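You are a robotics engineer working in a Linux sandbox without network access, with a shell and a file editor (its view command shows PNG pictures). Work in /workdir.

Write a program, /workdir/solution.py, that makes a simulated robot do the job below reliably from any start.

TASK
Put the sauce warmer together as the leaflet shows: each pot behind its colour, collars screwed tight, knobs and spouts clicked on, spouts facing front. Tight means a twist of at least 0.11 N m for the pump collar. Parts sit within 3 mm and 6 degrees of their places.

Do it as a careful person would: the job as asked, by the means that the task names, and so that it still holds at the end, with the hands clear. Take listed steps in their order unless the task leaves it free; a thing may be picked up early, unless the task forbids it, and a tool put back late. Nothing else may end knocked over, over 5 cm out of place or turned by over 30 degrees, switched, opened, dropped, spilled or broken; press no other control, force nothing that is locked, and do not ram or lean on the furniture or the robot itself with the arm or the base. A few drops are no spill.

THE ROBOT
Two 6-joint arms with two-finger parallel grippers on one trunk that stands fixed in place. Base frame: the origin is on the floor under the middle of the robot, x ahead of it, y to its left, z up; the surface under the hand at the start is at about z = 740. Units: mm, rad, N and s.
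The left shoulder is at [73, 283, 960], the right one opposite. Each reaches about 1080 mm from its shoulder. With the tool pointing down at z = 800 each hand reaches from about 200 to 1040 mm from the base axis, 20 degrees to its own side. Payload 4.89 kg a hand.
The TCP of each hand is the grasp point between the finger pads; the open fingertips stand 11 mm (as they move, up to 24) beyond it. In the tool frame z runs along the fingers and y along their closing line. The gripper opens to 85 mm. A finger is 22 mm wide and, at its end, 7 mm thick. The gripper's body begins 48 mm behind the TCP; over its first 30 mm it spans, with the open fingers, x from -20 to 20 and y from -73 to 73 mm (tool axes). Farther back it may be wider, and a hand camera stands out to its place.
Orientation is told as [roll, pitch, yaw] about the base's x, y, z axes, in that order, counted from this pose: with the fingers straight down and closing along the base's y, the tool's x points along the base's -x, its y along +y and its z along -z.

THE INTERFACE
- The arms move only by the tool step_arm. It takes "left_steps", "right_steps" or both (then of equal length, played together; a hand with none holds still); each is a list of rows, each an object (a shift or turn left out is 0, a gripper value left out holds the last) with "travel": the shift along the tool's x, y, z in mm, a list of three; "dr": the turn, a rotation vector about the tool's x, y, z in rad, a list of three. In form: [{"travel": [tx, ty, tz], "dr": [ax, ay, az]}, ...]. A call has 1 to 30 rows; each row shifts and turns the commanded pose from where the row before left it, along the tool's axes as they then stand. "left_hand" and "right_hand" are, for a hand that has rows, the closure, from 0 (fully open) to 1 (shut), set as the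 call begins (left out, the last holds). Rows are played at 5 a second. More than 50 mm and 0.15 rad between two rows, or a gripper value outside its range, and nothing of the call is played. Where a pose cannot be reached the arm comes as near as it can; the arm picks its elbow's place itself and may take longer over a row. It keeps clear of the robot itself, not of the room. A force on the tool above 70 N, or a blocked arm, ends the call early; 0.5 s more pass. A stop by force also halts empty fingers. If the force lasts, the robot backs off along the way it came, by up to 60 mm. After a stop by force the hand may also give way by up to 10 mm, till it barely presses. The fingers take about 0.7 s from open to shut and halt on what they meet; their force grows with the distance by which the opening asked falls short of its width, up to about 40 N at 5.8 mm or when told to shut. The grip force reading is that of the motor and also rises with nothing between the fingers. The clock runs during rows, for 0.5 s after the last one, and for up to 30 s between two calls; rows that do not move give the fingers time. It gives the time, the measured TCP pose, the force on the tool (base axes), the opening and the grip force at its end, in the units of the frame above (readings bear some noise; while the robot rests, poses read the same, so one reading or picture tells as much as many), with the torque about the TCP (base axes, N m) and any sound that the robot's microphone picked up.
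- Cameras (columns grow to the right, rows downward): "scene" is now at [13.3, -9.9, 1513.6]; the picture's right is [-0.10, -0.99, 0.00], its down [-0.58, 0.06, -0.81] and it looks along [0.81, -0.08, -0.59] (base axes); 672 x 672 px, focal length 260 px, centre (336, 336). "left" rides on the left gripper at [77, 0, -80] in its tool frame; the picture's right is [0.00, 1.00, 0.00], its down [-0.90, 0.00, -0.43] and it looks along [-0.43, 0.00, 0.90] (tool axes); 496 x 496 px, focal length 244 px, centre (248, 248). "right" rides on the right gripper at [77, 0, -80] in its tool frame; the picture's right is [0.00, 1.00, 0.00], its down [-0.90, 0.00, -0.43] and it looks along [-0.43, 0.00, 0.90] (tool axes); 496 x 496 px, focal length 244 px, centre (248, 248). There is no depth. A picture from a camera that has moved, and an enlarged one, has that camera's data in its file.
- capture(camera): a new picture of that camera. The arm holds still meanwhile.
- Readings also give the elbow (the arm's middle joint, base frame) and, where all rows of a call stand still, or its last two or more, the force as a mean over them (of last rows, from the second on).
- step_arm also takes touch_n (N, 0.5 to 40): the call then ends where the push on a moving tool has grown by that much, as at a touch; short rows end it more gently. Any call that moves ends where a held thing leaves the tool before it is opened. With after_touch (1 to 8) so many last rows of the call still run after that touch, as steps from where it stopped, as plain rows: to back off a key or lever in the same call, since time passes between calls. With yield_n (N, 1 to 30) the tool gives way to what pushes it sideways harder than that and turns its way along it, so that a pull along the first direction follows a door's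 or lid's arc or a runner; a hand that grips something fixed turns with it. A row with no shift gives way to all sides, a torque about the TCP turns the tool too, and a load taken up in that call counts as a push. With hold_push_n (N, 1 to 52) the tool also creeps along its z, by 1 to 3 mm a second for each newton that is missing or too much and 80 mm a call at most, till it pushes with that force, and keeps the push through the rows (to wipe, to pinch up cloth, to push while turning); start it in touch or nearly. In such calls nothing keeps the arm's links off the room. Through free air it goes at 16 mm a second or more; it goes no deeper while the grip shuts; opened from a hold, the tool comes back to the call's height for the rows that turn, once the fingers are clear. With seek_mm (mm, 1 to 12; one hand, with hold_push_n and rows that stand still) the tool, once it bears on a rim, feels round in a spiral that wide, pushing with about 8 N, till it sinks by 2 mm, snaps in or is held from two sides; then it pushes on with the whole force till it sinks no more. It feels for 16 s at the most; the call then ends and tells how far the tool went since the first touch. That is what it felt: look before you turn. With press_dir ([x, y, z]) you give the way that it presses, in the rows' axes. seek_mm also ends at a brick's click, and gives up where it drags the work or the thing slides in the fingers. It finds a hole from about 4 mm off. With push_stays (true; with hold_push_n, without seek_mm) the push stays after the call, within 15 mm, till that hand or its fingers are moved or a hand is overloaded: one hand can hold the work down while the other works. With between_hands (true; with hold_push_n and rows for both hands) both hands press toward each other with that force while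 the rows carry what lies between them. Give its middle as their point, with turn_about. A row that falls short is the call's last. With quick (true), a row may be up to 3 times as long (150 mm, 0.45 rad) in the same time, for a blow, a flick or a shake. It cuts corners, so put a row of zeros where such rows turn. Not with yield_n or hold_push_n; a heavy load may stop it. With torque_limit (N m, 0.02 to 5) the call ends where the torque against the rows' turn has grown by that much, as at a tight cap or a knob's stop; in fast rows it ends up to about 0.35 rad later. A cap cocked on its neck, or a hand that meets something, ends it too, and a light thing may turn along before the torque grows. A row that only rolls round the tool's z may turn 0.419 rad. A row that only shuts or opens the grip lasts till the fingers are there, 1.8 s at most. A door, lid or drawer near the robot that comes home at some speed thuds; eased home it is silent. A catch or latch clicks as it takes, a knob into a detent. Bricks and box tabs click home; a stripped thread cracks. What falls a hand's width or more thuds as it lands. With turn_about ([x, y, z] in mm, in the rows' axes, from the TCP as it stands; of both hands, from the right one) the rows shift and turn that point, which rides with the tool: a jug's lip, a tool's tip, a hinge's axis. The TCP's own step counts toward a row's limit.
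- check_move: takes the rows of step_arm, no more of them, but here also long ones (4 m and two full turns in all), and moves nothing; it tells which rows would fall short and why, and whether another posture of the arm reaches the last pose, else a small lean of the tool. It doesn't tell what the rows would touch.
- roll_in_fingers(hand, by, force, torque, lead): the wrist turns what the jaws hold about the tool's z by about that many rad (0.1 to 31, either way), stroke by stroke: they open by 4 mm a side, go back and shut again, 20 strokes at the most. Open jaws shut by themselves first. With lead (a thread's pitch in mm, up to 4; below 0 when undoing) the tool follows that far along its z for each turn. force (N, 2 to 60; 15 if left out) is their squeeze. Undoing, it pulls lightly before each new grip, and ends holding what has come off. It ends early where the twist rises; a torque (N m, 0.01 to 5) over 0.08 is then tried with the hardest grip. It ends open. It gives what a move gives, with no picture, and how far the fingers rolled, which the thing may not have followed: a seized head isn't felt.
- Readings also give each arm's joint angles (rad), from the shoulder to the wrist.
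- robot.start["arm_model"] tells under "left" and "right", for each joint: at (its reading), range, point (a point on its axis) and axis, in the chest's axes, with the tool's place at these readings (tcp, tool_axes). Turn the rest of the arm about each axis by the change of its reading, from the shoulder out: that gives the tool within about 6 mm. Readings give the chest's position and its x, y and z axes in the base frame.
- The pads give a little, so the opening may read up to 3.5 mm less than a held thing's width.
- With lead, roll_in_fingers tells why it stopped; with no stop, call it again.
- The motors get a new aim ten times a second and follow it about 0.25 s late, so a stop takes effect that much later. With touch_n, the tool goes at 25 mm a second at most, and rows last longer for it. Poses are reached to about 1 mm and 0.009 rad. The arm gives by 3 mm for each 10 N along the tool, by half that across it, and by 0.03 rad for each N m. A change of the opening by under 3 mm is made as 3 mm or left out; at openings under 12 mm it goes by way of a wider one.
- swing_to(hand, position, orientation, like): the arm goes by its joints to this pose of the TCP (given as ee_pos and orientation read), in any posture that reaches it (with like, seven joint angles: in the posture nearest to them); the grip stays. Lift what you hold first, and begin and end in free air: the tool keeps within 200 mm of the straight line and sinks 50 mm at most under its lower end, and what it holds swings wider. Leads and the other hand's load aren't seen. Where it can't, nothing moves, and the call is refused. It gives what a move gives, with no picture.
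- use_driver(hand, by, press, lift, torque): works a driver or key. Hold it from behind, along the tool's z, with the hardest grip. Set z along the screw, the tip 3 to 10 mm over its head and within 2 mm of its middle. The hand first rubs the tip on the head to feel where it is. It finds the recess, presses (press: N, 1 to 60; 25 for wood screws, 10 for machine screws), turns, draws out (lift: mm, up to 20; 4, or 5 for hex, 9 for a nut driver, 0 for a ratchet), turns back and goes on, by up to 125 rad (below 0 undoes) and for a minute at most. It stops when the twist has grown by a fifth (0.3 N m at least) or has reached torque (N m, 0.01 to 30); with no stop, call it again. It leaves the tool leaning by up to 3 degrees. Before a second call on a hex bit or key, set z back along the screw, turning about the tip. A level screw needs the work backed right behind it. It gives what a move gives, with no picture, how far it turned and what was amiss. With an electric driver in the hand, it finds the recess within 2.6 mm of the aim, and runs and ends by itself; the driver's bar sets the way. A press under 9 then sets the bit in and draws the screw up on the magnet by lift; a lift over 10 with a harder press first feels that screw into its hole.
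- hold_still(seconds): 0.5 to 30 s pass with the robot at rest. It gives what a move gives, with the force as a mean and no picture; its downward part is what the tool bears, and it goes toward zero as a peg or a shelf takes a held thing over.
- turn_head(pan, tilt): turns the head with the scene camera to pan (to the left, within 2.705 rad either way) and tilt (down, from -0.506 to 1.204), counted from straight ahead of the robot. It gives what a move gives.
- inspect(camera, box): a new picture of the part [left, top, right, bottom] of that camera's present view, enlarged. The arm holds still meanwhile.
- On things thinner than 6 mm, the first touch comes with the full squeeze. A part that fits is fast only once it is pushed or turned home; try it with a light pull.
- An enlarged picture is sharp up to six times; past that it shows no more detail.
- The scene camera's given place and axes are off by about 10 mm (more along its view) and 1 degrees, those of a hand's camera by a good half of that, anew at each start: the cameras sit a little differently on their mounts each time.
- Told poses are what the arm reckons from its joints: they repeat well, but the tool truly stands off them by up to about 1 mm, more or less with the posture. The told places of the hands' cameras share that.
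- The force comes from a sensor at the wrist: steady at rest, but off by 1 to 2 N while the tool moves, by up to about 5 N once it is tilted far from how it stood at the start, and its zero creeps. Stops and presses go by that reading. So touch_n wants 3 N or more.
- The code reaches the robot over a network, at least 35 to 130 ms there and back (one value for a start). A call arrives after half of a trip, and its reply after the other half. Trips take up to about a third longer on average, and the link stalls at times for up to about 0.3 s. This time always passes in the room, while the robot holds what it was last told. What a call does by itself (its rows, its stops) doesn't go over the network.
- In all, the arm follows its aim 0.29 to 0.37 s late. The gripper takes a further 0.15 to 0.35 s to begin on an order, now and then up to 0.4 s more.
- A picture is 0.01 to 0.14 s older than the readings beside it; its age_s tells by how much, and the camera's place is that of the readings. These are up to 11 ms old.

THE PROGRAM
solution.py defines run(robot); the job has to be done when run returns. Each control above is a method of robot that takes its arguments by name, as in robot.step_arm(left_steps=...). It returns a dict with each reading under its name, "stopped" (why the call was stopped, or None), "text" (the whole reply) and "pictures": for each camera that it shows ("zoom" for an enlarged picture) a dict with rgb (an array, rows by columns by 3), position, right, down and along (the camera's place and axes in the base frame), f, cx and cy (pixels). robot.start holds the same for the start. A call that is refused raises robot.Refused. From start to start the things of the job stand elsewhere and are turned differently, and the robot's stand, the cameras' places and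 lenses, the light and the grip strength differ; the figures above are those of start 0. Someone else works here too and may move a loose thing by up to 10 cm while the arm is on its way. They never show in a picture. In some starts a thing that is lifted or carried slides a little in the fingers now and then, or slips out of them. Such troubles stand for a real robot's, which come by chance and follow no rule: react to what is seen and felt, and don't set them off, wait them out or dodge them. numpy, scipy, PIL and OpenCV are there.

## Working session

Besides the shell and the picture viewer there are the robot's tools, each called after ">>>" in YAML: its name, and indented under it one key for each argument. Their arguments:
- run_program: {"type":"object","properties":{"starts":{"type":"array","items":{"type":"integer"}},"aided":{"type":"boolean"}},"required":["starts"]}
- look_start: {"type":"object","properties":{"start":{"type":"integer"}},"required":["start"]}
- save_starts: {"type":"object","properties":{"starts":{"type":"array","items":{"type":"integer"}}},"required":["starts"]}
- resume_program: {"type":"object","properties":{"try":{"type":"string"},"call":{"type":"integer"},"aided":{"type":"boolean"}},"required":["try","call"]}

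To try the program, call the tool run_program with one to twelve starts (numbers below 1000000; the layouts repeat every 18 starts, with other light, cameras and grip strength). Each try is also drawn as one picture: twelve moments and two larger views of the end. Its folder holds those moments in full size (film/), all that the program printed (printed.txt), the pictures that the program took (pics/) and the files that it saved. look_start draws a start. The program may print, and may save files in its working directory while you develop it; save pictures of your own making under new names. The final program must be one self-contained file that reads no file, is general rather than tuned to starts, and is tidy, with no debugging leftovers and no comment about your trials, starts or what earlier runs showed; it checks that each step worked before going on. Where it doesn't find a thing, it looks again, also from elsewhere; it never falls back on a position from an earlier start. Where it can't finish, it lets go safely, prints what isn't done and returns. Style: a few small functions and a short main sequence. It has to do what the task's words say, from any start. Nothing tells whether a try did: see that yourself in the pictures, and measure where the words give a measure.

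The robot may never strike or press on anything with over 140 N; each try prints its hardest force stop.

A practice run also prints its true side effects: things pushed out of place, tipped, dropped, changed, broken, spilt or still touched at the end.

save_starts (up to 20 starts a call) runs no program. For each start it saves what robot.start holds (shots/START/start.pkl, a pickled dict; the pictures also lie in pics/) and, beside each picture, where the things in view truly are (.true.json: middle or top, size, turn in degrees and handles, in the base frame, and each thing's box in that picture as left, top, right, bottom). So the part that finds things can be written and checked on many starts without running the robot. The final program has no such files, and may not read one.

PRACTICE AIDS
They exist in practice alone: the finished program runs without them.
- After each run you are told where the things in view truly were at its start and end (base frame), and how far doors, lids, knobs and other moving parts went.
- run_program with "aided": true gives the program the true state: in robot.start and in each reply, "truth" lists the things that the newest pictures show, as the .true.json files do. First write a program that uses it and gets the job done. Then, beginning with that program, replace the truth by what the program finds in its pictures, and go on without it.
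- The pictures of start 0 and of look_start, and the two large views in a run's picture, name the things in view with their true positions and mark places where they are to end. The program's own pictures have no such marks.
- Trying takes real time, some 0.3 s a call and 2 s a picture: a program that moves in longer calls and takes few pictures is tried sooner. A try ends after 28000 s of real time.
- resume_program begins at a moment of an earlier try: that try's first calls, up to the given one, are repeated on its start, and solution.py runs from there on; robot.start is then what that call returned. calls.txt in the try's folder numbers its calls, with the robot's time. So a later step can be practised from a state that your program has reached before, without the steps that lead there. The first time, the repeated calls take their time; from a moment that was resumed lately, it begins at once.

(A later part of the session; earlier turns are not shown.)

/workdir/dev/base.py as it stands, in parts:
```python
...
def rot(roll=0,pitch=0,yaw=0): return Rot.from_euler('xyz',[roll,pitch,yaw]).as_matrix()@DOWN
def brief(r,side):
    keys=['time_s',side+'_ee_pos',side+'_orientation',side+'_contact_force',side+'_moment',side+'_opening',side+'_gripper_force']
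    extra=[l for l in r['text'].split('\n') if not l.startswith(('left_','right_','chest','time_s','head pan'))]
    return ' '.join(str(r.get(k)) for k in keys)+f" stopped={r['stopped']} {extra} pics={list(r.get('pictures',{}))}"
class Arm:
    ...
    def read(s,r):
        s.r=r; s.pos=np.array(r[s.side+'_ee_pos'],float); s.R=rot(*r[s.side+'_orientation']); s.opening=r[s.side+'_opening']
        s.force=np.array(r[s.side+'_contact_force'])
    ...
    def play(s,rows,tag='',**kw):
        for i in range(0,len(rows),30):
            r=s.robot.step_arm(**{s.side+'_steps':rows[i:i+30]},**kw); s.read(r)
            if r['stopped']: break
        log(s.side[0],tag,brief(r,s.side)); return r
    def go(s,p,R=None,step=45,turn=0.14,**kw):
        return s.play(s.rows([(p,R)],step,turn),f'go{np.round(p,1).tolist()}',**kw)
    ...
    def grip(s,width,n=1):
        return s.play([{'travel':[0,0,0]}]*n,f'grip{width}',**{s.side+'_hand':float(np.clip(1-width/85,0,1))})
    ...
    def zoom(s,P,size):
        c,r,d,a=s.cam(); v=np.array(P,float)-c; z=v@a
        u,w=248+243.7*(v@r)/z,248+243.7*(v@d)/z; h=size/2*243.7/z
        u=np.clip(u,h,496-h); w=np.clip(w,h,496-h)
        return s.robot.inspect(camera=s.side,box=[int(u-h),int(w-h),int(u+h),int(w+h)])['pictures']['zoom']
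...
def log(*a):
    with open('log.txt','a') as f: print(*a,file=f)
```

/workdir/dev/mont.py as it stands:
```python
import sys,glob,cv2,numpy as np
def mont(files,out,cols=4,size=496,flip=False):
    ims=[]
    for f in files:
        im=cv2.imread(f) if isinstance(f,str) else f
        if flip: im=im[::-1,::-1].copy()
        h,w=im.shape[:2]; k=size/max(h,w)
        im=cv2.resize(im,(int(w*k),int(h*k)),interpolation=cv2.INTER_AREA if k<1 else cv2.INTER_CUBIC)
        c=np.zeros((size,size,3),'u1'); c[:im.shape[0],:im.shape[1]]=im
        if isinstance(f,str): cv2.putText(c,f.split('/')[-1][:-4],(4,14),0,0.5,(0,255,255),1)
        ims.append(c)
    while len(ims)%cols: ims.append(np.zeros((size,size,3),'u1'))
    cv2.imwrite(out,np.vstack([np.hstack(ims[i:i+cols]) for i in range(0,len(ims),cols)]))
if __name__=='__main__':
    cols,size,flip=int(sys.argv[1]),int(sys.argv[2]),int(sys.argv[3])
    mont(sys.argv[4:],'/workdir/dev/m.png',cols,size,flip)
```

View /workdir/dev/m.png

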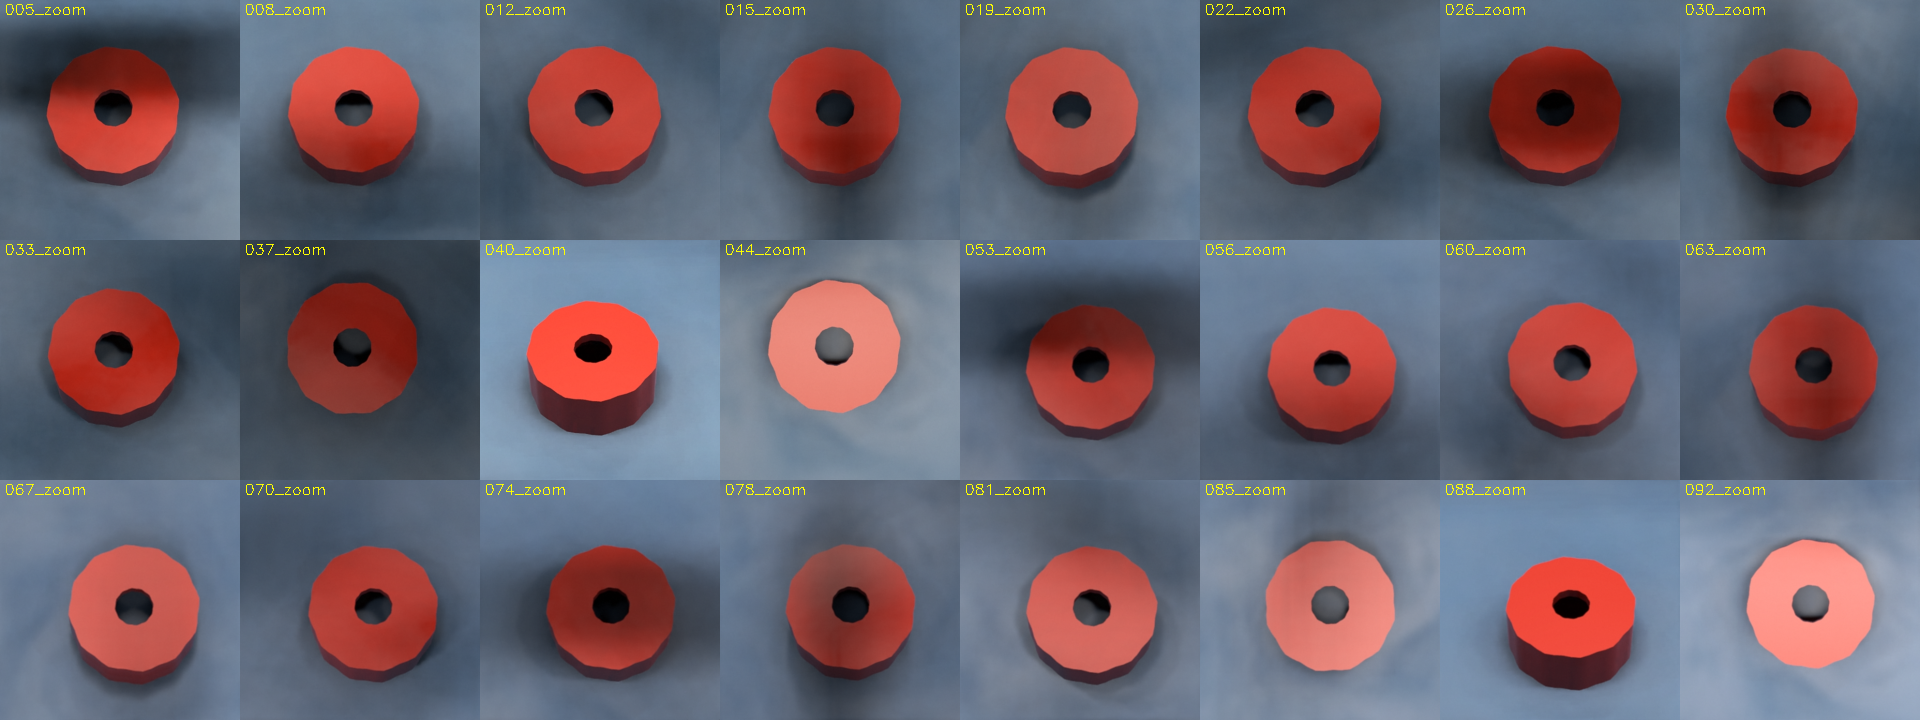

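```bash
cd /workdir; cat > dev/cal0.py <<'EOF'
import pickle,numpy as np,cv2
from scipy.spatial.transform import Rotation as Rot
from scipy.optimize import least_squares
np.set_printoptions(precision=2,suppress=True,linewidth=200)
D=pickle.load(open('/workdir/runs/004_start0/data.pkl','rb'))
print({k:v for k,v in D[0]['pic'].items() if k!='rgb'})
for side in ['left','right']:
    obs=[]
    for d in D:
        if d['side']!=side or d['P'] is None: continue
        p=d['pic']; im=p['rgb'].astype('f4')
        red=(im[...,0]-im[...,2])/(im.sum(2)+30)
        m=(red>0.5*np.percentile(red,88)).astype('u1')
        cs,h=cv2.findContours(m,cv2.RETR_CCOMP,cv2.CHAIN_APPROX_NONE)
        c=max([c for c,hh in zip(cs,h[0]) if hh[3]>=0],key=cv2.contourArea)
        e=cv2.fitEllipse(c)
        Rc=np.array([p['right'],p['down'],p['along']]).T
        print(d['R'].T@(np.array(p['position'])-d['pos']), Rot.from_matrix(d['R'].T@Rc).as_rotvec()*1000, round(p['f']), np.round(e[1],1))
        obs.append((np.array(p['position']),Rc,p['f'],p['cx'],p['cy'],np.array(e[0])+0.5,max(e[1])))
    def res(x,k=0):
        out=[]
        for c,Rc,f,cx,cy,uv,sz in obs:
            v=Rot.from_rotvec(x[3:6]/1000).as_matrix().T@(Rc.T@(x[6:9]-c)-x[:3])
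            ff=f*(1+(x[9]/100 if k else 0))
            out+=list((np.array([cx,cy])+ff*v[:2]/v[2]-uv)*v[2]/f)
        return np.r_[out,x[:3]/5*.1,x[3:6]/10*.1,x[9]*.01]
    for k in (0,1):
        r=least_squares(res,np.r_[np.zeros(6),644,38,756,0],args=(k,))
        print(side,r.x,'\n',r.fun[:24].reshape(-1,2).T, np.sqrt(np.diag(np.linalg.inv(r.jac.T@r.jac)))*.15)
EOF
python3 dev/cal0.py; python3 dev/mont.py 2 600 0 runs/004_start0/pics/0[49]*_left.png runs/004_start0/pics/0[49]*_right.png; ls runs/004_start0/pics/ | grep -v zoom | tr '\n' ' '
```

```text
{'position': array([582.3,  38. , 956.1]), 'right': array([-0.,  1., -0.]), 'down': array([0.9 , 0.  , 0.43]), 'along': array([ 0.43, -0.  , -0.9 ]), 'f': 1474.2, 'cx': 254.0, 'cy': 459.7, 'age_s': 0.039}
[ 76.   -0.4 -79.5] [-348.38 -349.12 1542.16] 1474 [72.4 76. ]
[ 75.9   0.  -79.7] [-348.69 -349.5  1542.04] 2281 [73.5 77.6]
[ 75.94  -0.8  -79.35] [-347.88 -349.85 1541.28] 1634 [71.1 79.3]
[ 77.24  -0.78 -79.66] [-347.66 -349.62 1541.89] 1474 [69.8 78.2]
[ 77.06  -0.92 -79.76] [-348.1  -349.18 1541.65] 2325 [71.  77.8]
[ 77.94  -0.38 -79.56] [-348.98 -347.78 1541.93] 1634 [71.3 79.1]
[ 75.74   0.14 -79.65] [-348.27 -348.46 1541.92] 1832 [68.9 78.6]
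[ 76.74   0.93 -79.67] [-349.43 -348.21 1542.07] 1474 [70.5 77.1]
[ 77.63   0.7  -79.54] [-348.61 -348.21 1541.89] 1804 [73.3 76.7]
[ 76.33   0.64 -79.6 ] [-348.86 -348.96 1542.57] 1612 [76.7 79.1]
[ 76.1   -0.2  -79.08] [-349.47 -348.87 1540.3 ] 1612 [42.3 69.2]
[ 75.97  -0.02 -79.78] [-348.48 -349.34 1542.34] 1612 [74.2 79.8]
left [ -1.65  -3.01  -0.6    0.28   1.67  -3.46 645.28  37.81 754.1    0.  ] 
 [[ 0.17  0.02 -0.01 -0.14  0.01  0.03 -0.03  0.07 -0.02  0.13 -0.13 -0.11]
 [-0.11 -0.15 -0.14  0.08  0.18  0.05 -0.1  -0.09 -0.04  0.25  0.15 -0.06]] [ 0.28  0.86  6.89  1.11  2.31 14.49  0.05  0.05  0.27 15.  ]
left [ -1.64  -3.38   1.19  -7.09   1.45  -3.77 645.29  37.81 754.    -5.14] 
 [[ 0.17 -0.01  0.   -0.12  0.04  0.01 -0.02  0.06 -0.01  0.14 -0.17 -0.1 ]
 [-0.11 -0.13 -0.13  0.08  0.15  0.05 -0.09 -0.11 -0.05  0.22  0.14 -0.04]] [ 0.29  0.95  7.17  8.62  2.4  14.52  0.05  0.05  0.3   5.66]
[ 76.9   0.9 -80.8] [-349.2  -349.38 1542.38] 1474 [71.4 73. ]
[ 77.1   0.6 -80.5] [-349.44 -349.12 1542.18] 2281 [71.5 75.3]
[ 76.28   0.52 -80.35] [-348.14 -347.52 1541.67] 1612 [68.7 75.6]
[ 76.2    0.12 -80.52] [-349.14 -348.68 1541.85] 1474 [69.1 74.4]
[ 76.     0.22 -80.3 ] [-346.99 -348.64 1541.07] 2325 [70.6 75.2]
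[ 76.58  -0.71 -80.29] [-349.37 -348.29 1541.25] 1612 [68.6 75.3]
[ 76.96   0.62 -80.35] [-348.94 -348.63 1540.94] 1804 [65.6 73.4]
[ 77.92  -0.2  -80.09] [-350.23 -349.8  1541.13] 1474 [66.9 74.2]
[ 77.32  -0.92 -80.51] [-350.34 -347.01 1542.13] 1832 [67.4 75.7]
[ 77.99   0.2  -80.13] [-348.48 -348.99 1542.05] 1634 [76.7 78.1]
[ 76.82   0.64 -80.47] [-349.5  -349.44 1541.26] 1612 [41.1 64.6]
[ 77.11   0.84 -80.48] [-347.61 -349.9  1540.73] 1590 [71.2 76.9]
right [  2.93   1.47  -6.01  -5.86   4.11   2.25 644.32  38.85 755.12   0.  ] 
 [[ 0.08  0.06 -0.21 -0.11 -0.02  0.02  0.11  0.19 -0.15 -0.01 -0.06  0.09]
 [-0.16 -0.    0.07  0.05 -0.07 -0.02  0.08  0.05  0.15  0.15 -0.1  -0.2 ]] [ 0.3   0.9   6.08  1.08  2.29 13.79  0.05  0.05  0.27 15.  ]
right [  2.94   0.69  -0.71 -16.22   5.02   1.92 644.32  38.86 754.99  -6.69] 
 [[ 0.13  0.03 -0.17 -0.13  0.    0.03  0.09  0.15 -0.09 -0.05 -0.1   0.1 ]
 [-0.14 -0.02  0.08  0.02 -0.04 -0.03  0.08  0.06  0.14  0.08 -0.09 -0.14]] [ 0.31  1.03  6.98  7.26  2.48 13.89  0.05  0.05  0.3   4.32]
000_left.json 000_left.png 000_right.json 000_right.png 000_scene.json 000_scene.png 046_left.json 046_left.png 094_right.json 094_right.png 
```

```bash
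cd /workdir; cat >> dev/base.py <<'EOF'
Z=np.array([0,0,1.0])
def posture(side,p,R):
    sg=1 if side=='left' else -1
    z=R[:,2]; w=np.asarray(p,float)-242*z-np.array([60,420*sg,960]); r=np.hypot(w[0],w[1])
    h=np.arctan2(w[1],w[0])+sg*np.arcsin(min(1,134/r)); n=np.array([-np.sin(h),np.cos(h),0]); a=np.cross(z,n); a/=np.linalg.norm(a)
    w1=w-100*a
    return np.hypot(w1[0]*np.cos(h)+w1[1]*np.sin(h),w1[2]), np.arctan2(-np.cross(a,-R[:,0])@z,-a@R[:,0]), h
def head(side,p): return np.arctan2(p[1]-(420 if side=='left' else -420),p[0]-60)
def tip(w): return -32.8+np.sqrt(57.15**2-(w/2-5.5)**2)
def tilted(yaw,t): return rot(0,-t,yaw)
def truth(robot,name,near,cam='scene'):
    r=robot.capture(camera=cam)
    ts=[t for t in r['truth'] if t['name']==name]
    t=min(ts,key=lambda t:np.hypot(t['centre'][0]-near[0],t['centre'][1]-near[1])); log('  truth',t); return t
def szoom(robot,P,size):
    p=robot.start['pictures']['scene']; v=np.array(P,float)-p['position']; z=v@p['along']
    u,w=p['cx']+p['f']*(v@p['right'])/z,p['cy']+p['f']*(v@p['down'])/z; h=size/2*p['f']/z
    r=robot.inspect(camera='scene',box=[int(u-h),int(w-h),int(u+h),int(w+h)])
    return r
PARK={'left':[450,560,1050],'right':[450,-560,1050]}
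def down(A,dz,**kw):
    return A.go(A.pos-dz*Z,A.R,step=kw.pop('step',5),**kw)
EOF
cat > dev/e3.py <<'EOF'
def run(robot):
    L,R=Arm(robot,'left'),Arm(robot,'right')
    # gripper's shape, seen from the other hand
    R.go([600,-150,1000],rot())
    L.go([600,130,1080],rot(0,-1.2,-1.57))
    L.zoom([600,-150,1100],340)
    R.go([600,-150,1000],rot(0,0,1.57)); R.grip(85)
    L.zoom([600,-150,1100],340)
    R.grip(35); L.zoom([600,-150,1050],200)
    R.grip(0); L.zoom([600,-150,1050],200)
    L.go([600,300,1050],rot()); R.go(PARK['right'],rot())
    # orange pot to the right well with the left hand
    wells={'l':np.array([814,124,820.]),'r':np.array([808,10,820.])}
    for A,P,W,t,sd in [(L,np.array([895,273,840.]),wells['r'],0.25,1),(R,np.array([838,-174,840.]),wells['l'],0.3,-1)]:
        y0,y1=head(A.side,P),head(A.side,W)
        R0,R1=tilted(y0,t),tilted(y1,t)
        g0=P+sd*43*R0[:,1]-22*Z-tip(0)*R0[:,2]; g1=W+sd*43*R1[:,1]+(100-22)*Z-tip(0)*R1[:,2]
        log(posture(A.side,g0+100*Z,R0),posture(A.side,g1+15*Z,R1))
        A.grip(35); A.go(g0+120*Z,R0); A.go(g0+40*Z,R0); A.go(g0,R0,step=10,touch_n=6)
        A.grip(0); A.read(robot.hold_still(seconds=0.5)); log(A.force)
        A.go(g0+100*Z,R0,step=20); A.read(robot.hold_still(seconds=0.5)); log(brief(A.r,A.side))
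        robot.capture(camera=A.side); log([x for x in szoom(robot,A.pos,250)['truth'] if 'pot' in x['name']])
        A.go(g1+15*Z,R1,step=30); robot.capture(camera=A.side)
        down(A,90,touch_n=5)
        log([x for x in szoom(robot,A.pos,250)['truth'] if 'pot' in x['name']])
        A.grip(30); A.go(A.pos+80*Z,A.R); A.go(PARK[A.side],rot())
    log([x for x in szoom(robot,[811,67,850],300)['truth'] if 'pot' in x['name']])
EOF
cat dev/base.py dev/e3.py > solution.py; cat > dev/last.sh <<'EOF'
#!/bin/bash
d=$(ls -d /workdir/runs/* | tail -1); echo $d
sed -e "s/\"\(left\|right\) joints allow[^\"]*\"//; s/stopped=None//; s/pics=\[\]//; s/np.float64//g; s/'size': \[[^]]*\], //g; s/'name': //g; s/\[\] //; s/, /,/g" $d/log.txt
EOF
chmod +x dev/last.sh
```

```text
(no output)
```

>>> run_program:
  starts: [0]
  aided: true

```text
start 0: the program ran to its end; ended at 72 s after 47 calls; force stops 0; side effects: none; picture: runs/005_start0/film.png
truly, at the start (base frame, mm): sauce warmer housing middle [811.0, 67.0, 780.0], turned -93.0 degrees; brown sauce pot middle [838.0, -174.0, 790.0], turned -8.0 degrees; pump body middle [955.0, 479.0, 801.0], turned -169.0 degrees; pump spring middle [782.0, 273.0, 775.0], turned 81.0 degrees; plunger middle [729.0, 293.0, 786.0], turned -93.0 degrees; orange sauce pot middle [895.0, 273.0, 790.0], turned -92.0 degrees; pump body middle [987.0, -325.0, 801.0], turned -73.0 degrees; pump spring middle [825.0, -324.0, 775.0], turned 171.0 degrees; plunger middle [732.0, -180.0, 786.0], turned -100.0 degrees; pump collar middle [692.0, 165.0, 748.0], turned -90.0 degrees; spout middle [706.0, 346.0, 785.0], turned -93.0 degrees; pump knob middle [628.0, 160.0, 753.0], turned -137.0 degrees; pump collar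 middle [644.0, 38.0, 748.0], turned -68.0 degrees; spout middle [698.0, -227.0, 785.0], turned -100.0 degrees; pump knob middle [695.0, -46.0, 753.0], turned -79.0 degrees; draining block middle [732.0, -180.0, 768.0], turned -100.0 degrees
truly, at the end (base frame, mm): sauce warmer housing middle [809.0, 74.0, 780.0], turned -94.0 degrees; brown sauce pot middle [906.0, -337.0, 785.0], turned -19.0 degrees; pump body middle [955.0, 479.0, 801.0], turned -169.0 degrees; pump spring middle [782.0, 273.0, 775.0], turned 81.0 degrees; plunger middle [729.0, 293.0, 786.0], turned -93.0 degrees; orange sauce pot middle [805.0, 13.0, 802.0], turned -119.0 degrees; pump body middle [988.0, -326.0, 801.0], turned -70.0 degrees; pump spring middle [825.0, -324.0, 775.0], turned 171.0 degrees; plunger middle [732.0, -180.0, 786.0], turned -100.0 degrees; pump collar middle [692.0, 165.0, 748.0], turned -90.0 degrees; spout middle [706.0, 346.0, 785.0], turned -93.0 degrees; pump knob middle [628.0, 160.0, 753.0], turned -137.0 degrees; pump collar middle [644.0, 38.0, 748.0], turned -68.0 degrees; spout middle [698.0, -227.0, 785.0], turned -100.0 degrees; pump knob middle [695.0, -46.0, 753.0], turned -79.0 degrees
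```

```bash
cd /workdir; dev/last.sh | tail -n +9; d=$(ls -d runs/* | tail -1); python3 dev/mont.py 4 496 1 $(ls $d/pics/*.png | grep -v 000_ | head -8); tail -1 $d/calls.txt
```

```text
r go[450,-560,1050] 18.6 [450.1,-560.1,1050.1] [-0.002,-0.002,-0.004] [0.2,0.4,0.5] [-0.08,0.05,-0.02] 0.0 31.6  
((701.3018487865729),(-0.22004788883855295),(0.05260962922236481)) ((704.9888909438226),(-0.21859672360380675),(-0.2760263395397843))
l grip35 20.0 [600.6,299.9,1049.5] [-0.004,0.002,-0.004] [0.2,-0.1,-0.3] [0.01,0.05,0.0] 35.5 0.1  
l go[896.6,316.4,961.3] 22.0 [896.8,316.2,961.6] [0.001,-0.246,-0.176] [0.5,0.2,-0.2] [-0.02,0.04,-0.01] 35.5 0.0  
l go[896.6,316.4,881.3] 23.1 [896.5,316.6,881.3] [0.002,-0.251,-0.175] [-0.1,0.1,0.4] [-0.02,0.0,0.03] 35.5 0.1  
l go[896.6,316.4,841.3] 25.3 [896.6,316.8,841.0] [0.002,-0.25,-0.175] [0.3,0.1,0.1] [-0.01,0.05,-0.01] 35.5 0.1  
l grip0 26.8 [896.6,316.8,840.9] [0.003,-0.25,-0.177] [0.4,0.2,0.1] [0.06,0.07,0.0] 4.8 37.1  
[0.3 0.1 0. ]
l go[896.6,316.4,941.3] 29.7 [896.5,316.5,941.2] [-0.005,-0.252,-0.173] [0.2,0.5,-1.3] [-0.02,0.02,-0.02] 4.8 37.2  
30.7 [896.4,316.5,941.0] [-0.005,-0.252,-0.173] [-0.1,0.2,-1.1] [0.02,-0.01,-0.01] 4.8 37.3  
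[{'brown sauce pot','centre': [838.0,-174.0,790.0],'yaw': -8.0,'tilt': 0,'foot_top_z': [740.0,840.0]},{'orange sauce pot','centre': [893.0,273.0,892.0],'yaw': -94.0,'tilt': 2,'foot_top_z': [840.0,943.0]}]
l go[823.4,50.6,936.3] 33.4 [823.8,50.6,935.9] [-0.005,-0.251,-0.501] [0.3,0.2,-0.9] [0.03,0.05,0.0] 4.8 37.4  
l go[823.8,50.6,845.9] 37.4 [824.7,49.0,863.9] [0.002,-0.253,-0.499] [1.1,-1.6,-0.5] [-0.02,0.02,0.07] 4.8 37.1 stopped=stopped in row 17 (left hand): the force on the tool changed by as much as was asked; the commanded pose now lies on the row's line,as far along as the tool got [,"stopped in row 17 (left hand): the force on the tool changed by as much as was asked; the commanded pose now lies on the row's line,as far along as the tool got"] 
[{'brown sauce pot','centre': [838.0,-174.0,790.0],'yaw': -8.0,'tilt': 0,'foot_top_z': [740.0,840.0]},{'orange sauce pot','centre': [808.0,8.0,814.0],'yaw': -112.0,'tilt': 2,'foot_top_z': [763.0,866.0]}]
l grip30 38.7 [823.8,49.9,863.9] [0.002,-0.253,-0.499] [0.1,-0.1,-0.3] [0.02,0.0,0.0] 30.0 0.1  
l go[823.8,49.9,943.9] 39.8 [824.1,50.4,943.7] [-0.002,-0.248,-0.497] [0.1,0.3,-0.2] [-0.04,0.0,0.0] 30.0 0.1  
l go[450,560,1050] 43.4 [450.7,560.1,1050.6] [0.002,-0.005,-0.005] [0.0,-0.2,0.2] [0.04,0.02,-0.01] 30.0 0.1  
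((656.6940874590011),(0.23032508298141943),(0.06555720798699555)) ((766.8966661517787),(0.19931504713267947),(0.4166289758052011))
r grip35 44.9 [450.5,-559.5,1050.2] [-0.003,-0.002,0.0] [0.1,0.2,0.3] [-0.05,0.02,-0.02] 34.8 0.2  
r go[844.2,-217.1,961.0] 48.8 [843.8,-218.8,960.0] [-0.005,-0.295,0.303] [-0.2,-0.2,-0.2] [0.01,-0.03,0.02] 34.8 0.0  
r go[844.2,-217.1,881.0] 50.7 [845.0,-216.0,880.5] [0.004,-0.299,0.311] [-0.1,-0.3,0.0] [0.02,-0.01,0.03] 34.8 0.1  
r go[844.2,-217.1,841.0] 52.9 [843.7,-216.5,841.7] [0.0,-0.307,0.303] [0.6,0.3,-0.7] [-0.04,0.05,0.03] 34.8 0.1  
r grip0 54.5 [843.7,-216.5,841.6] [-0.002,-0.305,0.304] [0.6,0.1,-0.6] [-0.11,0.06,0.03] 4.8 37.8  
[ 0.5  0.1 -0.4]
r go[844.2,-217.1,941.0] 57.2 [844.1,-217.3,940.8] [0.0,-0.3,0.304] [-0.2,0.4,-1.5] [-0.1,-0.06,-0.03] 4.8 36.7  
58.2 [844.1,-217.3,940.8] [0.0,-0.302,0.304] [0.0,0.5,-1.5] [-0.12,-0.03,-0.02] 4.8 37.3  
[{'brown sauce pot','centre': [835.0,-175.0,890.0],'yaw': -3.0,'tilt': 1,'foot_top_z': [839.0,941.0]},{'orange sauce pot','centre': [809.0,7.0,802.0],'yaw': -111.0,'tilt': 0,'foot_top_z': [752.0,852.0]}]
r go[833.4,85.0,936.0] 61.4 [833.5,70.2,936.9] [0.0,-0.297,0.612] [0.1,-0.3,0.1] [0.02,0.0,0.02] 0.0 31.8 stopped=stopped in row 11 (right hand): the held thing left the tool; the commanded pose is now the measured one [,'stopped in row 11 (right hand): the held thing left the tool; the commanded pose is now the measured one'] 
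r go[833.5,70.2,846.9] 65.7 [833.3,70.1,846.5] [0.0,-0.297,0.612] [0.1,0.1,-0.1] [-0.02,0.01,0.03] 0.0 32.1  
[{'brown sauce pot','centre': [906.0,-337.0,785.0],'yaw': -19.0,'tilt': 90,'foot_top_z': [726.0,844.0]},{'orange sauce pot','centre': [805.0,14.0,802.0],'yaw': -114.0,'tilt': 0,'foot_top_z': [752.0,852.0]}]
r grip30 67.2 [833.3,70.2,846.7] [0.0,-0.297,0.612] [0.3,0.6,0.3] [-0.06,0.02,0.03] 30.0 0.1  
r go[833.3,70.2,926.7] 68.2 [833.0,70.1,925.4] [0.0,-0.297,0.611] [0.0,0.0,-0.9] [0.02,-0.04,0.01] 30.0 0.2  
r go[450,-560,1050] 72.4 [450.5,-559.9,1051.2] [-0.003,-0.003,0.003] [0.2,0.0,0.0] [-0.02,0.04,-0.01] 30.0 0.0  
[{'brown sauce pot','centre': [906.0,-337.0,785.0],'yaw': -19.0,'tilt': 90,'foot_top_z': [726.0,844.0]},{'orange sauce pot','centre': [805.0,13.0,802.0],'yaw': -119.0,'tilt': 0,'foot_top_z': [752.0,852.0]}]
47 72.4 s inspect
```

View /workdir/dev/m.png

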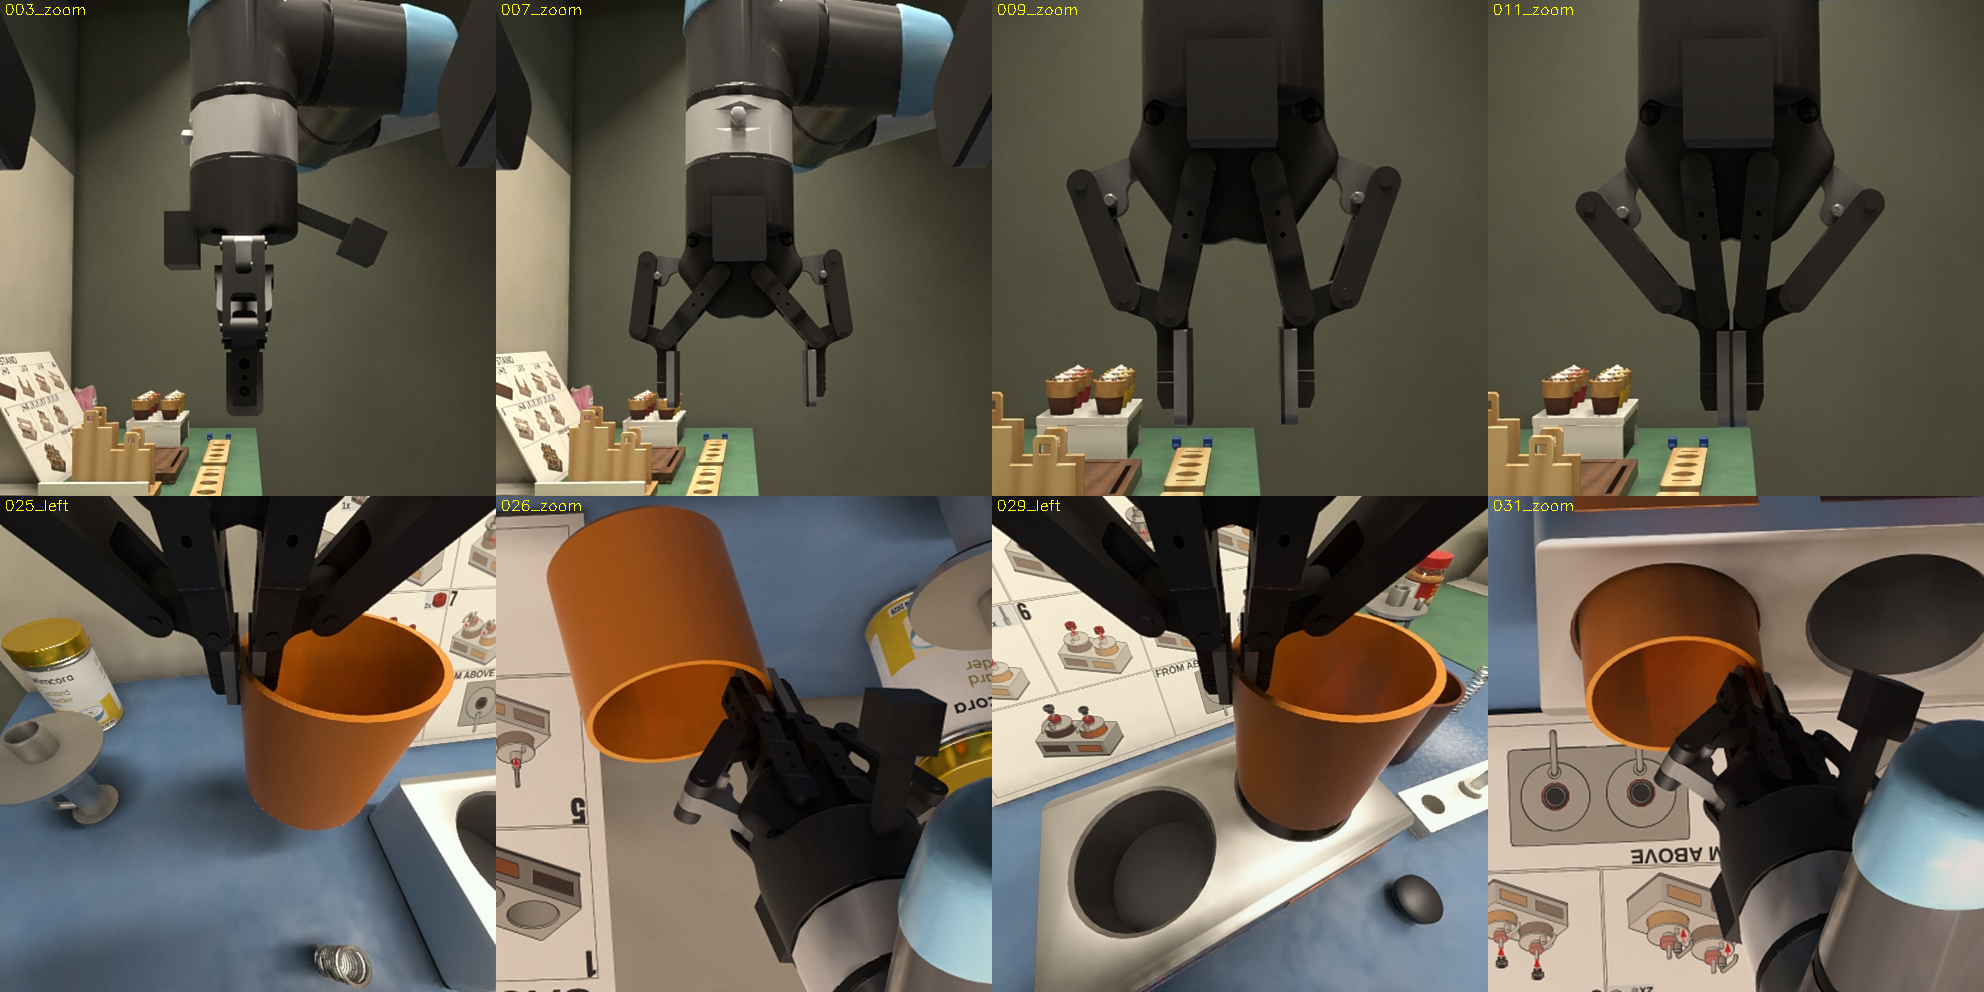

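```bash
cd /workdir; cat >> dev/base.py <<'EOF'
def T(robot,name,P,size=200):
    r=szoom(robot,P,size); ts=[t for t in r['truth'] if name in t['name']]
    if not ts: log('  no truth',name); return None
    t=min(ts,key=lambda t:np.linalg.norm(np.array(t['centre'])-P)); log('  T',name,t['centre'],t['yaw'],t['tilt'],t['foot_top_z']); return np.array(t['centre'])
def brief(r,side):
    keys=[side+'_ee_pos',side+'_contact_force',side+'_opening']
    extra=[l[:230] for l in r['text'].split('\n') if not l.startswith(('left_','right_','chest','time_s','head pan','left joints','right joints'))]
    return ' '.join(str(r.get(k)) for k in keys)+f" m{r[side+'_moment'][2]} {'; '.join(extra).split('; the commanded')[0].replace('the force on the tool changed by as much as was asked','TOUCH')}"
def quiet(A,path,step=45):
    rows=A.rows(path,step)
    for i in range(0,len(rows),30):
        r=A.robot.step_arm(**{A.side+'_steps':rows[i:i+30]}); A.read(r)
        if r['stopped'] or 'short' in r['text']: log('!!',brief(r,A.side))
def pick(A,tipP,R0,w,wo,lift):
    g=np.array(tipP,float)-tip(w)*R0[:,2]
    A.robot.step_arm(**{A.side+'_steps':[{}],A.side+'_hand':1-wo/85})
    quiet(A,[(np.r_[A.pos[:2],max(A.pos[2],960)],A.R),(np.r_[g[:2]-R0[:2,2]*60,max(960,g[2]+80)],R0),(g+50*Z,R0)]); 
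    A.go(g,R0,step=10,touch_n=6); A.grip(0); quiet(A,[(g+lift*Z,R0)],20)
    return g
def still(A,n=3,**kw): return A.play([{'travel':[0,0,0]}]*n,'still'+str(kw),**kw)
EOF
cat > dev/e4.py <<'EOF'
def run(robot):
    L,R=Arm(robot,'left'),Arm(robot,'right')
    quiet(R,[(PARK['right'],rot())])
    wl,wr=np.array([814,124,820.]),np.array([808,10,820.])
    for A,P,W,t,sd,nm in [(L,np.array([895,273,840.]),wr,0.25,1,'orange'),(R,np.array([838,-174,840.]),wl,0.3,-1,'brown')]:
        R0,R1=tilted(head(A.side,P),t),tilted(head(A.side,W),t)
        pick(A,P+sd*43*R0[:,1]-25*Z,R0,0,35,130)
        g1=W+sd*43*R1[:,1]+(100-25)*Z-tip(0)*R1[:,2]
        quiet(A,[(g1+55*Z,R1),(g1+8*Z,R1)],30)
        c=T(robot,nm,g1); A.go(A.pos+np.r_[W[:2]-c[:2],0],R1)
        down(A,85,touch_n=8); T(robot,nm,W)
        A.grip(30); quiet(A,[(A.pos+80*Z,A.R),(PARK[A.side],rot())])
    for A,P,W,t,y0,y1 in [(L,np.array([955,479,844.]),wl,0.2,-55,21),(R,np.array([987,-325,844.]),wr,0.3,25,5)]:
        R0,R1=tilted(np.radians(y0),t),tilted(np.radians(y1),t)
        g=pick(A,P,R0,27,42,30)
        g1=np.r_[W[:2],852+104+10]-tip(27)*R1[:,2]
        quiet(A,[(g+np.array([-60,0,125]),R0),(g1,R1)],30)
        c=T(robot,'body',g1); A.go(A.pos+np.r_[W[:2]-c[:2],0],R1); robot.capture(camera=A.side)
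        down(A,120,touch_n=4); T(robot,'body',W)
        down(A,8,step=1,touch_n=20); T(robot,'body',W)
        A.go(A.pos+3*Z,A.R)
        A.grip(42); quiet(A,[(A.pos+80*Z,A.R),(PARK[A.side],rot())]); T(robot,'body',W,300)
    log('MARK')
    for nm,items,zt,ln,w,wo in [('spring',[(L,[782,273],wl),(R,[825,-324],wr)],790,50,19,40),('plunger',[(L,[729,293],wl),(R,[732,-180],wr)],804,60,10,35)]:
      for A,P,W in items:
        t=0.15
        R0,R1=tilted(head(A.side,P),t),tilted(head(A.side,W),t)
        g=pick(A,[*P,zt],R0,w,wo,140)
        g1=np.r_[W[:2],880+ln+10]-tip(w)*R1[:,2]
        quiet(A,[(g1+10*Z,R1),(g1,R1)],30)
        b=T(robot,'body',W+[0,0,30]); c=T(robot,nm,g1); A.go(A.pos+np.r_[b[:2]-c[:2],0],R1); A.zoom(A.pos-50*Z,130)
        down(A,ln+6,step=3,touch_n=4); T(robot,nm,W+[0,0,60]); A.zoom(A.pos-30*Z,130)
        A.grip(wo); quiet(A,[(A.pos+70*Z,A.R),(PARK[A.side],rot())]); T(robot,nm,W+[0,0,60])
EOF
cat dev/base.py dev/e4.py > solution.py
```

```text
(no output)
```

>>> run_program:
  starts: [0]
  aided: true

```text
start 0: the program ran to its end; ended at 211 s after 123 calls; force stops 0; side effects: none; picture: runs/006_start0/film.png
truly, at the start (base frame, mm): sauce warmer housing middle [811.0, 67.0, 780.0], turned -93.0 degrees; brown sauce pot middle [838.0, -174.0, 790.0], turned -8.0 degrees; pump body middle [955.0, 479.0, 801.0], turned -169.0 degrees; pump spring middle [782.0, 273.0, 775.0], turned 81.0 degrees; plunger middle [729.0, 293.0, 786.0], turned -93.0 degrees; orange sauce pot middle [895.0, 273.0, 790.0], turned -92.0 degrees; pump body middle [987.0, -325.0, 801.0], turned -73.0 degrees; pump spring middle [825.0, -324.0, 775.0], turned 171.0 degrees; plunger middle [732.0, -180.0, 786.0], turned -100.0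 degrees; pump collar middle [692.0, 165.0, 748.0], turned -90.0 degrees; spout middle [706.0, 346.0, 785.0], turned -93.0 degrees; pump knob middle [628.0, 160.0, 753.0], turned -137.0 degrees; pump collar middle [644.0, 38.0, 748.0], turned -68.0 degrees; spout middle [698.0, -227.0, 785.0], turned -100.0 degrees; pump knob middle [695.0, -46.0, 753.0], turned -79.0 degrees; draining block middle [732.0, -180.0, 768.0], turned -100.0 degrees
truly, at the end (base frame, mm): sauce warmer housing middle [811.0, 67.0, 780.0], turned -93.0 degrees; brown sauce pot middle [815.0, 125.0, 802.0], turned 13.0 degrees; pump body middle [815.0, 125.0, 819.0], turned -92.0 degrees; pump spring middle [815.0, 124.0, 797.0], turned 77.0 degrees; plunger middle [815.0, 126.0, 874.0], turned -103.0 degrees; orange sauce pot middle [808.0, 8.0, 802.0], turned -113.0 degrees; pump body middle [808.0, 9.0, 819.0], turned -94.0 degrees; plunger middle [807.0, 9.0, 874.0], turned -89.0 degrees; pump collar middle [692.0, 165.0, 748.0], turned -90.0 degrees; spout middle [706.0, 346.0, 785.0], turned -93.0 degrees; pump knob middle [628.0, 160.0, 753.0], turned -137.0 degrees; pump collar middle [644.0, 38.0, 748.0], turned -68.0 degrees; spout middle [698.0, -227.0, 785.0], turned -100.0 degrees; pump knob middle [695.0, -46.0, 753.0], turned -79.0 degrees
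```

```bash
cd /workdir; dev/last.sh; d=$(ls -d runs/* | tail -1); python3 dev/mont.py 6 330 0 $(ls $d/pics/*.png | grep -v 000_ | tail -24); tail -1 $d/calls.txt
```

```text
/workdir/runs/006_start0
l go[896.6,316.4,838.3] [896.5,316.8,837.4] [0.4,0.4,0.1] 35.2 m0.0 
l grip0 [896.5,316.8,837.3] [0.4,1.0,0.1] 4.8 m-0.01 
  T orange [805.0,11.0,879.0] -114.0 1 [828.0,930.0]
l go[825.9,49.4,925.7] [825.7,50.5,925.2] [0.0,0.3,-0.8] 4.8 m0.02 
l go[825.7,50.5,840.2] [825.6,48.4,849.3] [0.1,-3.0,0.8] 4.8 m0.03 stopped in row 17 (left hand): TOUCH
  T orange [808.0,8.0,803.0] -114.0 2 [752.0,855.0]
l grip30 [826.7,49.8,849.1] [0.4,0.2,-0.4] 30.0 m0.0 
r go[844.2,-217.1,838.0] [844.3,-217.5,838.1] [0.0,0.1,0.3] 34.8 m0.02 
r grip0 [844.3,-217.5,837.9] [0.1,-0.4,-0.2] 5.2 m0.03 
  T brown [812.0,122.0,880.0] 16.0 1 [829.0,931.0]
r go[835.3,87.0,927.0] [835.5,86.8,926.8] [0.0,0.1,-1.5] 5.2 m0.01 
r go[835.5,86.8,841.8] [836.1,87.8,850.0] [0.9,2.8,1.3] 5.2 m-0.12 stopped in row 17 (right hand): TOUCH
  T brown [814.0,126.0,803.0] 15.0 2 [752.0,855.0]
r grip30 [835.0,86.8,850.0] [0.1,0.0,-0.1] 30.0 m0.03 
l go[952.3,482.9,867.3] [952.1,483.3,866.2] [-0.1,-0.3,0.1] 42.0 m0.02 
l grip0 [952.1,483.2,866.4] [-0.4,-0.1,0.2] 27.5 m0.02 
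  T body [812.0,124.0,924.0] -93.0 0 [862.0,985.0]
l go[809.8,122.7,989.1] [810.2,122.3,989.5] [0.3,0.6,-2.8] 27.5 m-0.03 
l go[810.2,122.3,869.5] [809.5,122.7,884.2] [0.9,0.4,-1.5] 27.5 m-0.03 stopped in row 23 (left hand): TOUCH
  T body [814.0,125.0,819.0] -92.0 0 [758.0,880.0]
l go[809.5,122.7,876.2] [809.7,122.5,884.1] [-1.8,2.3,12.0] 27.5 m-0.03 
  T body [815.0,124.0,819.0] -92.0 0 [758.0,880.0]
l go[809.7,122.5,887.1] [809.8,122.5,884.2] [-0.9,4.2,7.0] 27.5 m-0.03 
l grip42 [809.8,122.7,884.2] [0.6,0.2,-0.1] 42.5 m-0.02 
  T body [815.0,124.0,819.0] -92.0 0 [758.0,880.0]
r go[980.6,-328.0,866.7] [981.0,-328.3,867.3] [-0.3,-0.2,-0.1] 42.0 m0.02 
r grip0 [981.0,-328.2,867.3] [-0.5,0.1,-0.5] 27.5 m0.04 
  T body [808.0,10.0,921.0] -94.0 0 [860.0,982.0]
r go[801.3,9.6,987.2] [801.3,9.6,987.6] [0.5,-0.4,-3.0] 27.5 m0.02 
r go[801.3,9.6,867.6] [801.5,9.4,890.9] [-0.2,-0.8,-2.1] 27.5 m0.02 stopped in row 21 (right hand): TOUCH
  T body [809.0,10.0,825.0] -94.0 1 [763.0,886.0]
r go[801.5,9.4,882.9] [801.1,9.2,885.2] [-0.3,-3.1,2.9] 27.5 m0.03 
  T body [808.0,9.0,819.0] -94.0 0 [758.0,880.0]
r go[801.1,9.2,888.2] [801.1,9.1,885.2] [0.0,-0.7,-2.1] 27.5 m0.01 
r grip42 [801.2,10.0,885.2] [-0.3,-0.2,-0.8] 42.0 m0.02 
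  T body [808.0,9.0,819.0] -94.0 0 [758.0,880.0]
MARK
l go[778.5,273.7,813.9] [778.0,273.6,813.7] [0.0,0.2,-0.3] 39.2 m-0.01 
l grip0 [778.0,273.6,813.7] [0.3,0.2,0.1] 18.8 m-0.01 
  T body [815.0,124.0,819.0] -92.0 0 [758.0,880.0]
  T spring [814.0,123.0,924.0] 71.0 1 [889.0,959.0]
l go[812.0,125.4,962.7] [812.1,125.7,962.7] [0.1,-0.1,-0.7] 18.8 m0.01 
l go[812.1,125.7,906.7] [812.1,125.6,907.2] [0.1,0.1,-0.2] 18.8 m-0.02 
  T spring [816.0,124.0,868.0] 71.0 1 [833.0,903.0]
l grip40 [812.1,125.6,907.2] [0.2,0.0,-0.1] 40.5 m-0.03 
  T spring [815.0,124.0,797.0] 77.0 0 [762.0,832.0]
r go[821.4,-324.5,813.9] [821.8,-324.7,814.2] [-0.1,0.1,-0.1] 39.2 m0.02 
r grip0 [821.8,-324.7,814.2] [0.2,-0.2,-0.2] 18.5 m0.01 
  T body [808.0,9.0,819.0] -94.0 0 [758.0,880.0]
  T spring [808.0,11.0,923.0] -166.0 0 [888.0,958.0]
r go[804.8,7.4,962.6] [804.8,7.5,962.6] [-0.2,-0.4,-0.3] 18.5 m0.01 
r go[804.8,7.5,906.6] [805.2,7.3,906.8] [0.0,-0.1,-0.2] 18.5 m0.0 
  T spring [808.0,9.0,868.0] -166.0 0 [833.0,903.0]
r grip40 [805.1,7.3,906.8] [0.0,-0.1,0.2] 40.0 m0.0 
  T spring [808.0,8.0,797.0] -159.0 0 [762.0,832.0]
l go[725.4,293.7,828.1] [725.5,294.3,827.7] [0.2,0.0,-0.3] 35.5 m0.0 
l grip0 [725.5,294.2,827.7] [0.4,-0.3,-0.2] 10.0 m-0.01 
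  T body [815.0,125.0,819.0] -92.0 0 [758.0,880.0]
  T plunger [814.0,123.0,933.0] -102.0 1 [891.0,976.0]
l go[812.0,126.9,974.8] [811.6,127.2,974.1] [0.2,0.0,-0.5] 10.0 m-0.02 
l go[811.6,127.2,908.1] [812.6,126.6,915.8] [0.0,0.6,0.9] 10.0 m-0.02 stopped in row 22 (left hand): TOUCH
  T plunger [816.0,125.0,874.0] -103.0 1 [832.0,917.0]
l grip35 [812.6,126.5,915.7] [0.4,0.2,0.0] 35.2 m0.0 
  T plunger [815.0,126.0,874.0] -103.0 0 [832.0,917.0]
r go[728.6,-181.2,828.1] [728.7,-181.2,827.5] [0.3,-0.2,0.0] 35.2 m0.02 
r grip0 [728.8,-181.2,827.3] [0.2,-0.2,0.3] 10.0 m0.02 
  T body [808.0,9.0,819.0] -94.0 0 [758.0,880.0]
  T plunger [808.0,9.0,934.0] -89.0 0 [891.0,977.0]
r go[804.5,7.4,975.2] [804.6,7.4,975.0] [0.0,-0.1,-0.4] 10.0 m0.0 
r go[804.6,7.4,909.0] [804.1,7.5,915.2] [0.1,0.3,0.9] 10.0 m0.01 stopped in row 22 (right hand): TOUCH
  T plunger [807.0,9.0,874.0] -89.0 0 [832.0,917.0]
r grip35 [804.1,7.5,915.3] [0.3,0.2,0.4] 35.5 m0.01 
  T plunger [807.0,9.0,874.0] -89.0 0 [832.0,917.0]
123 210.7 s inspect
```

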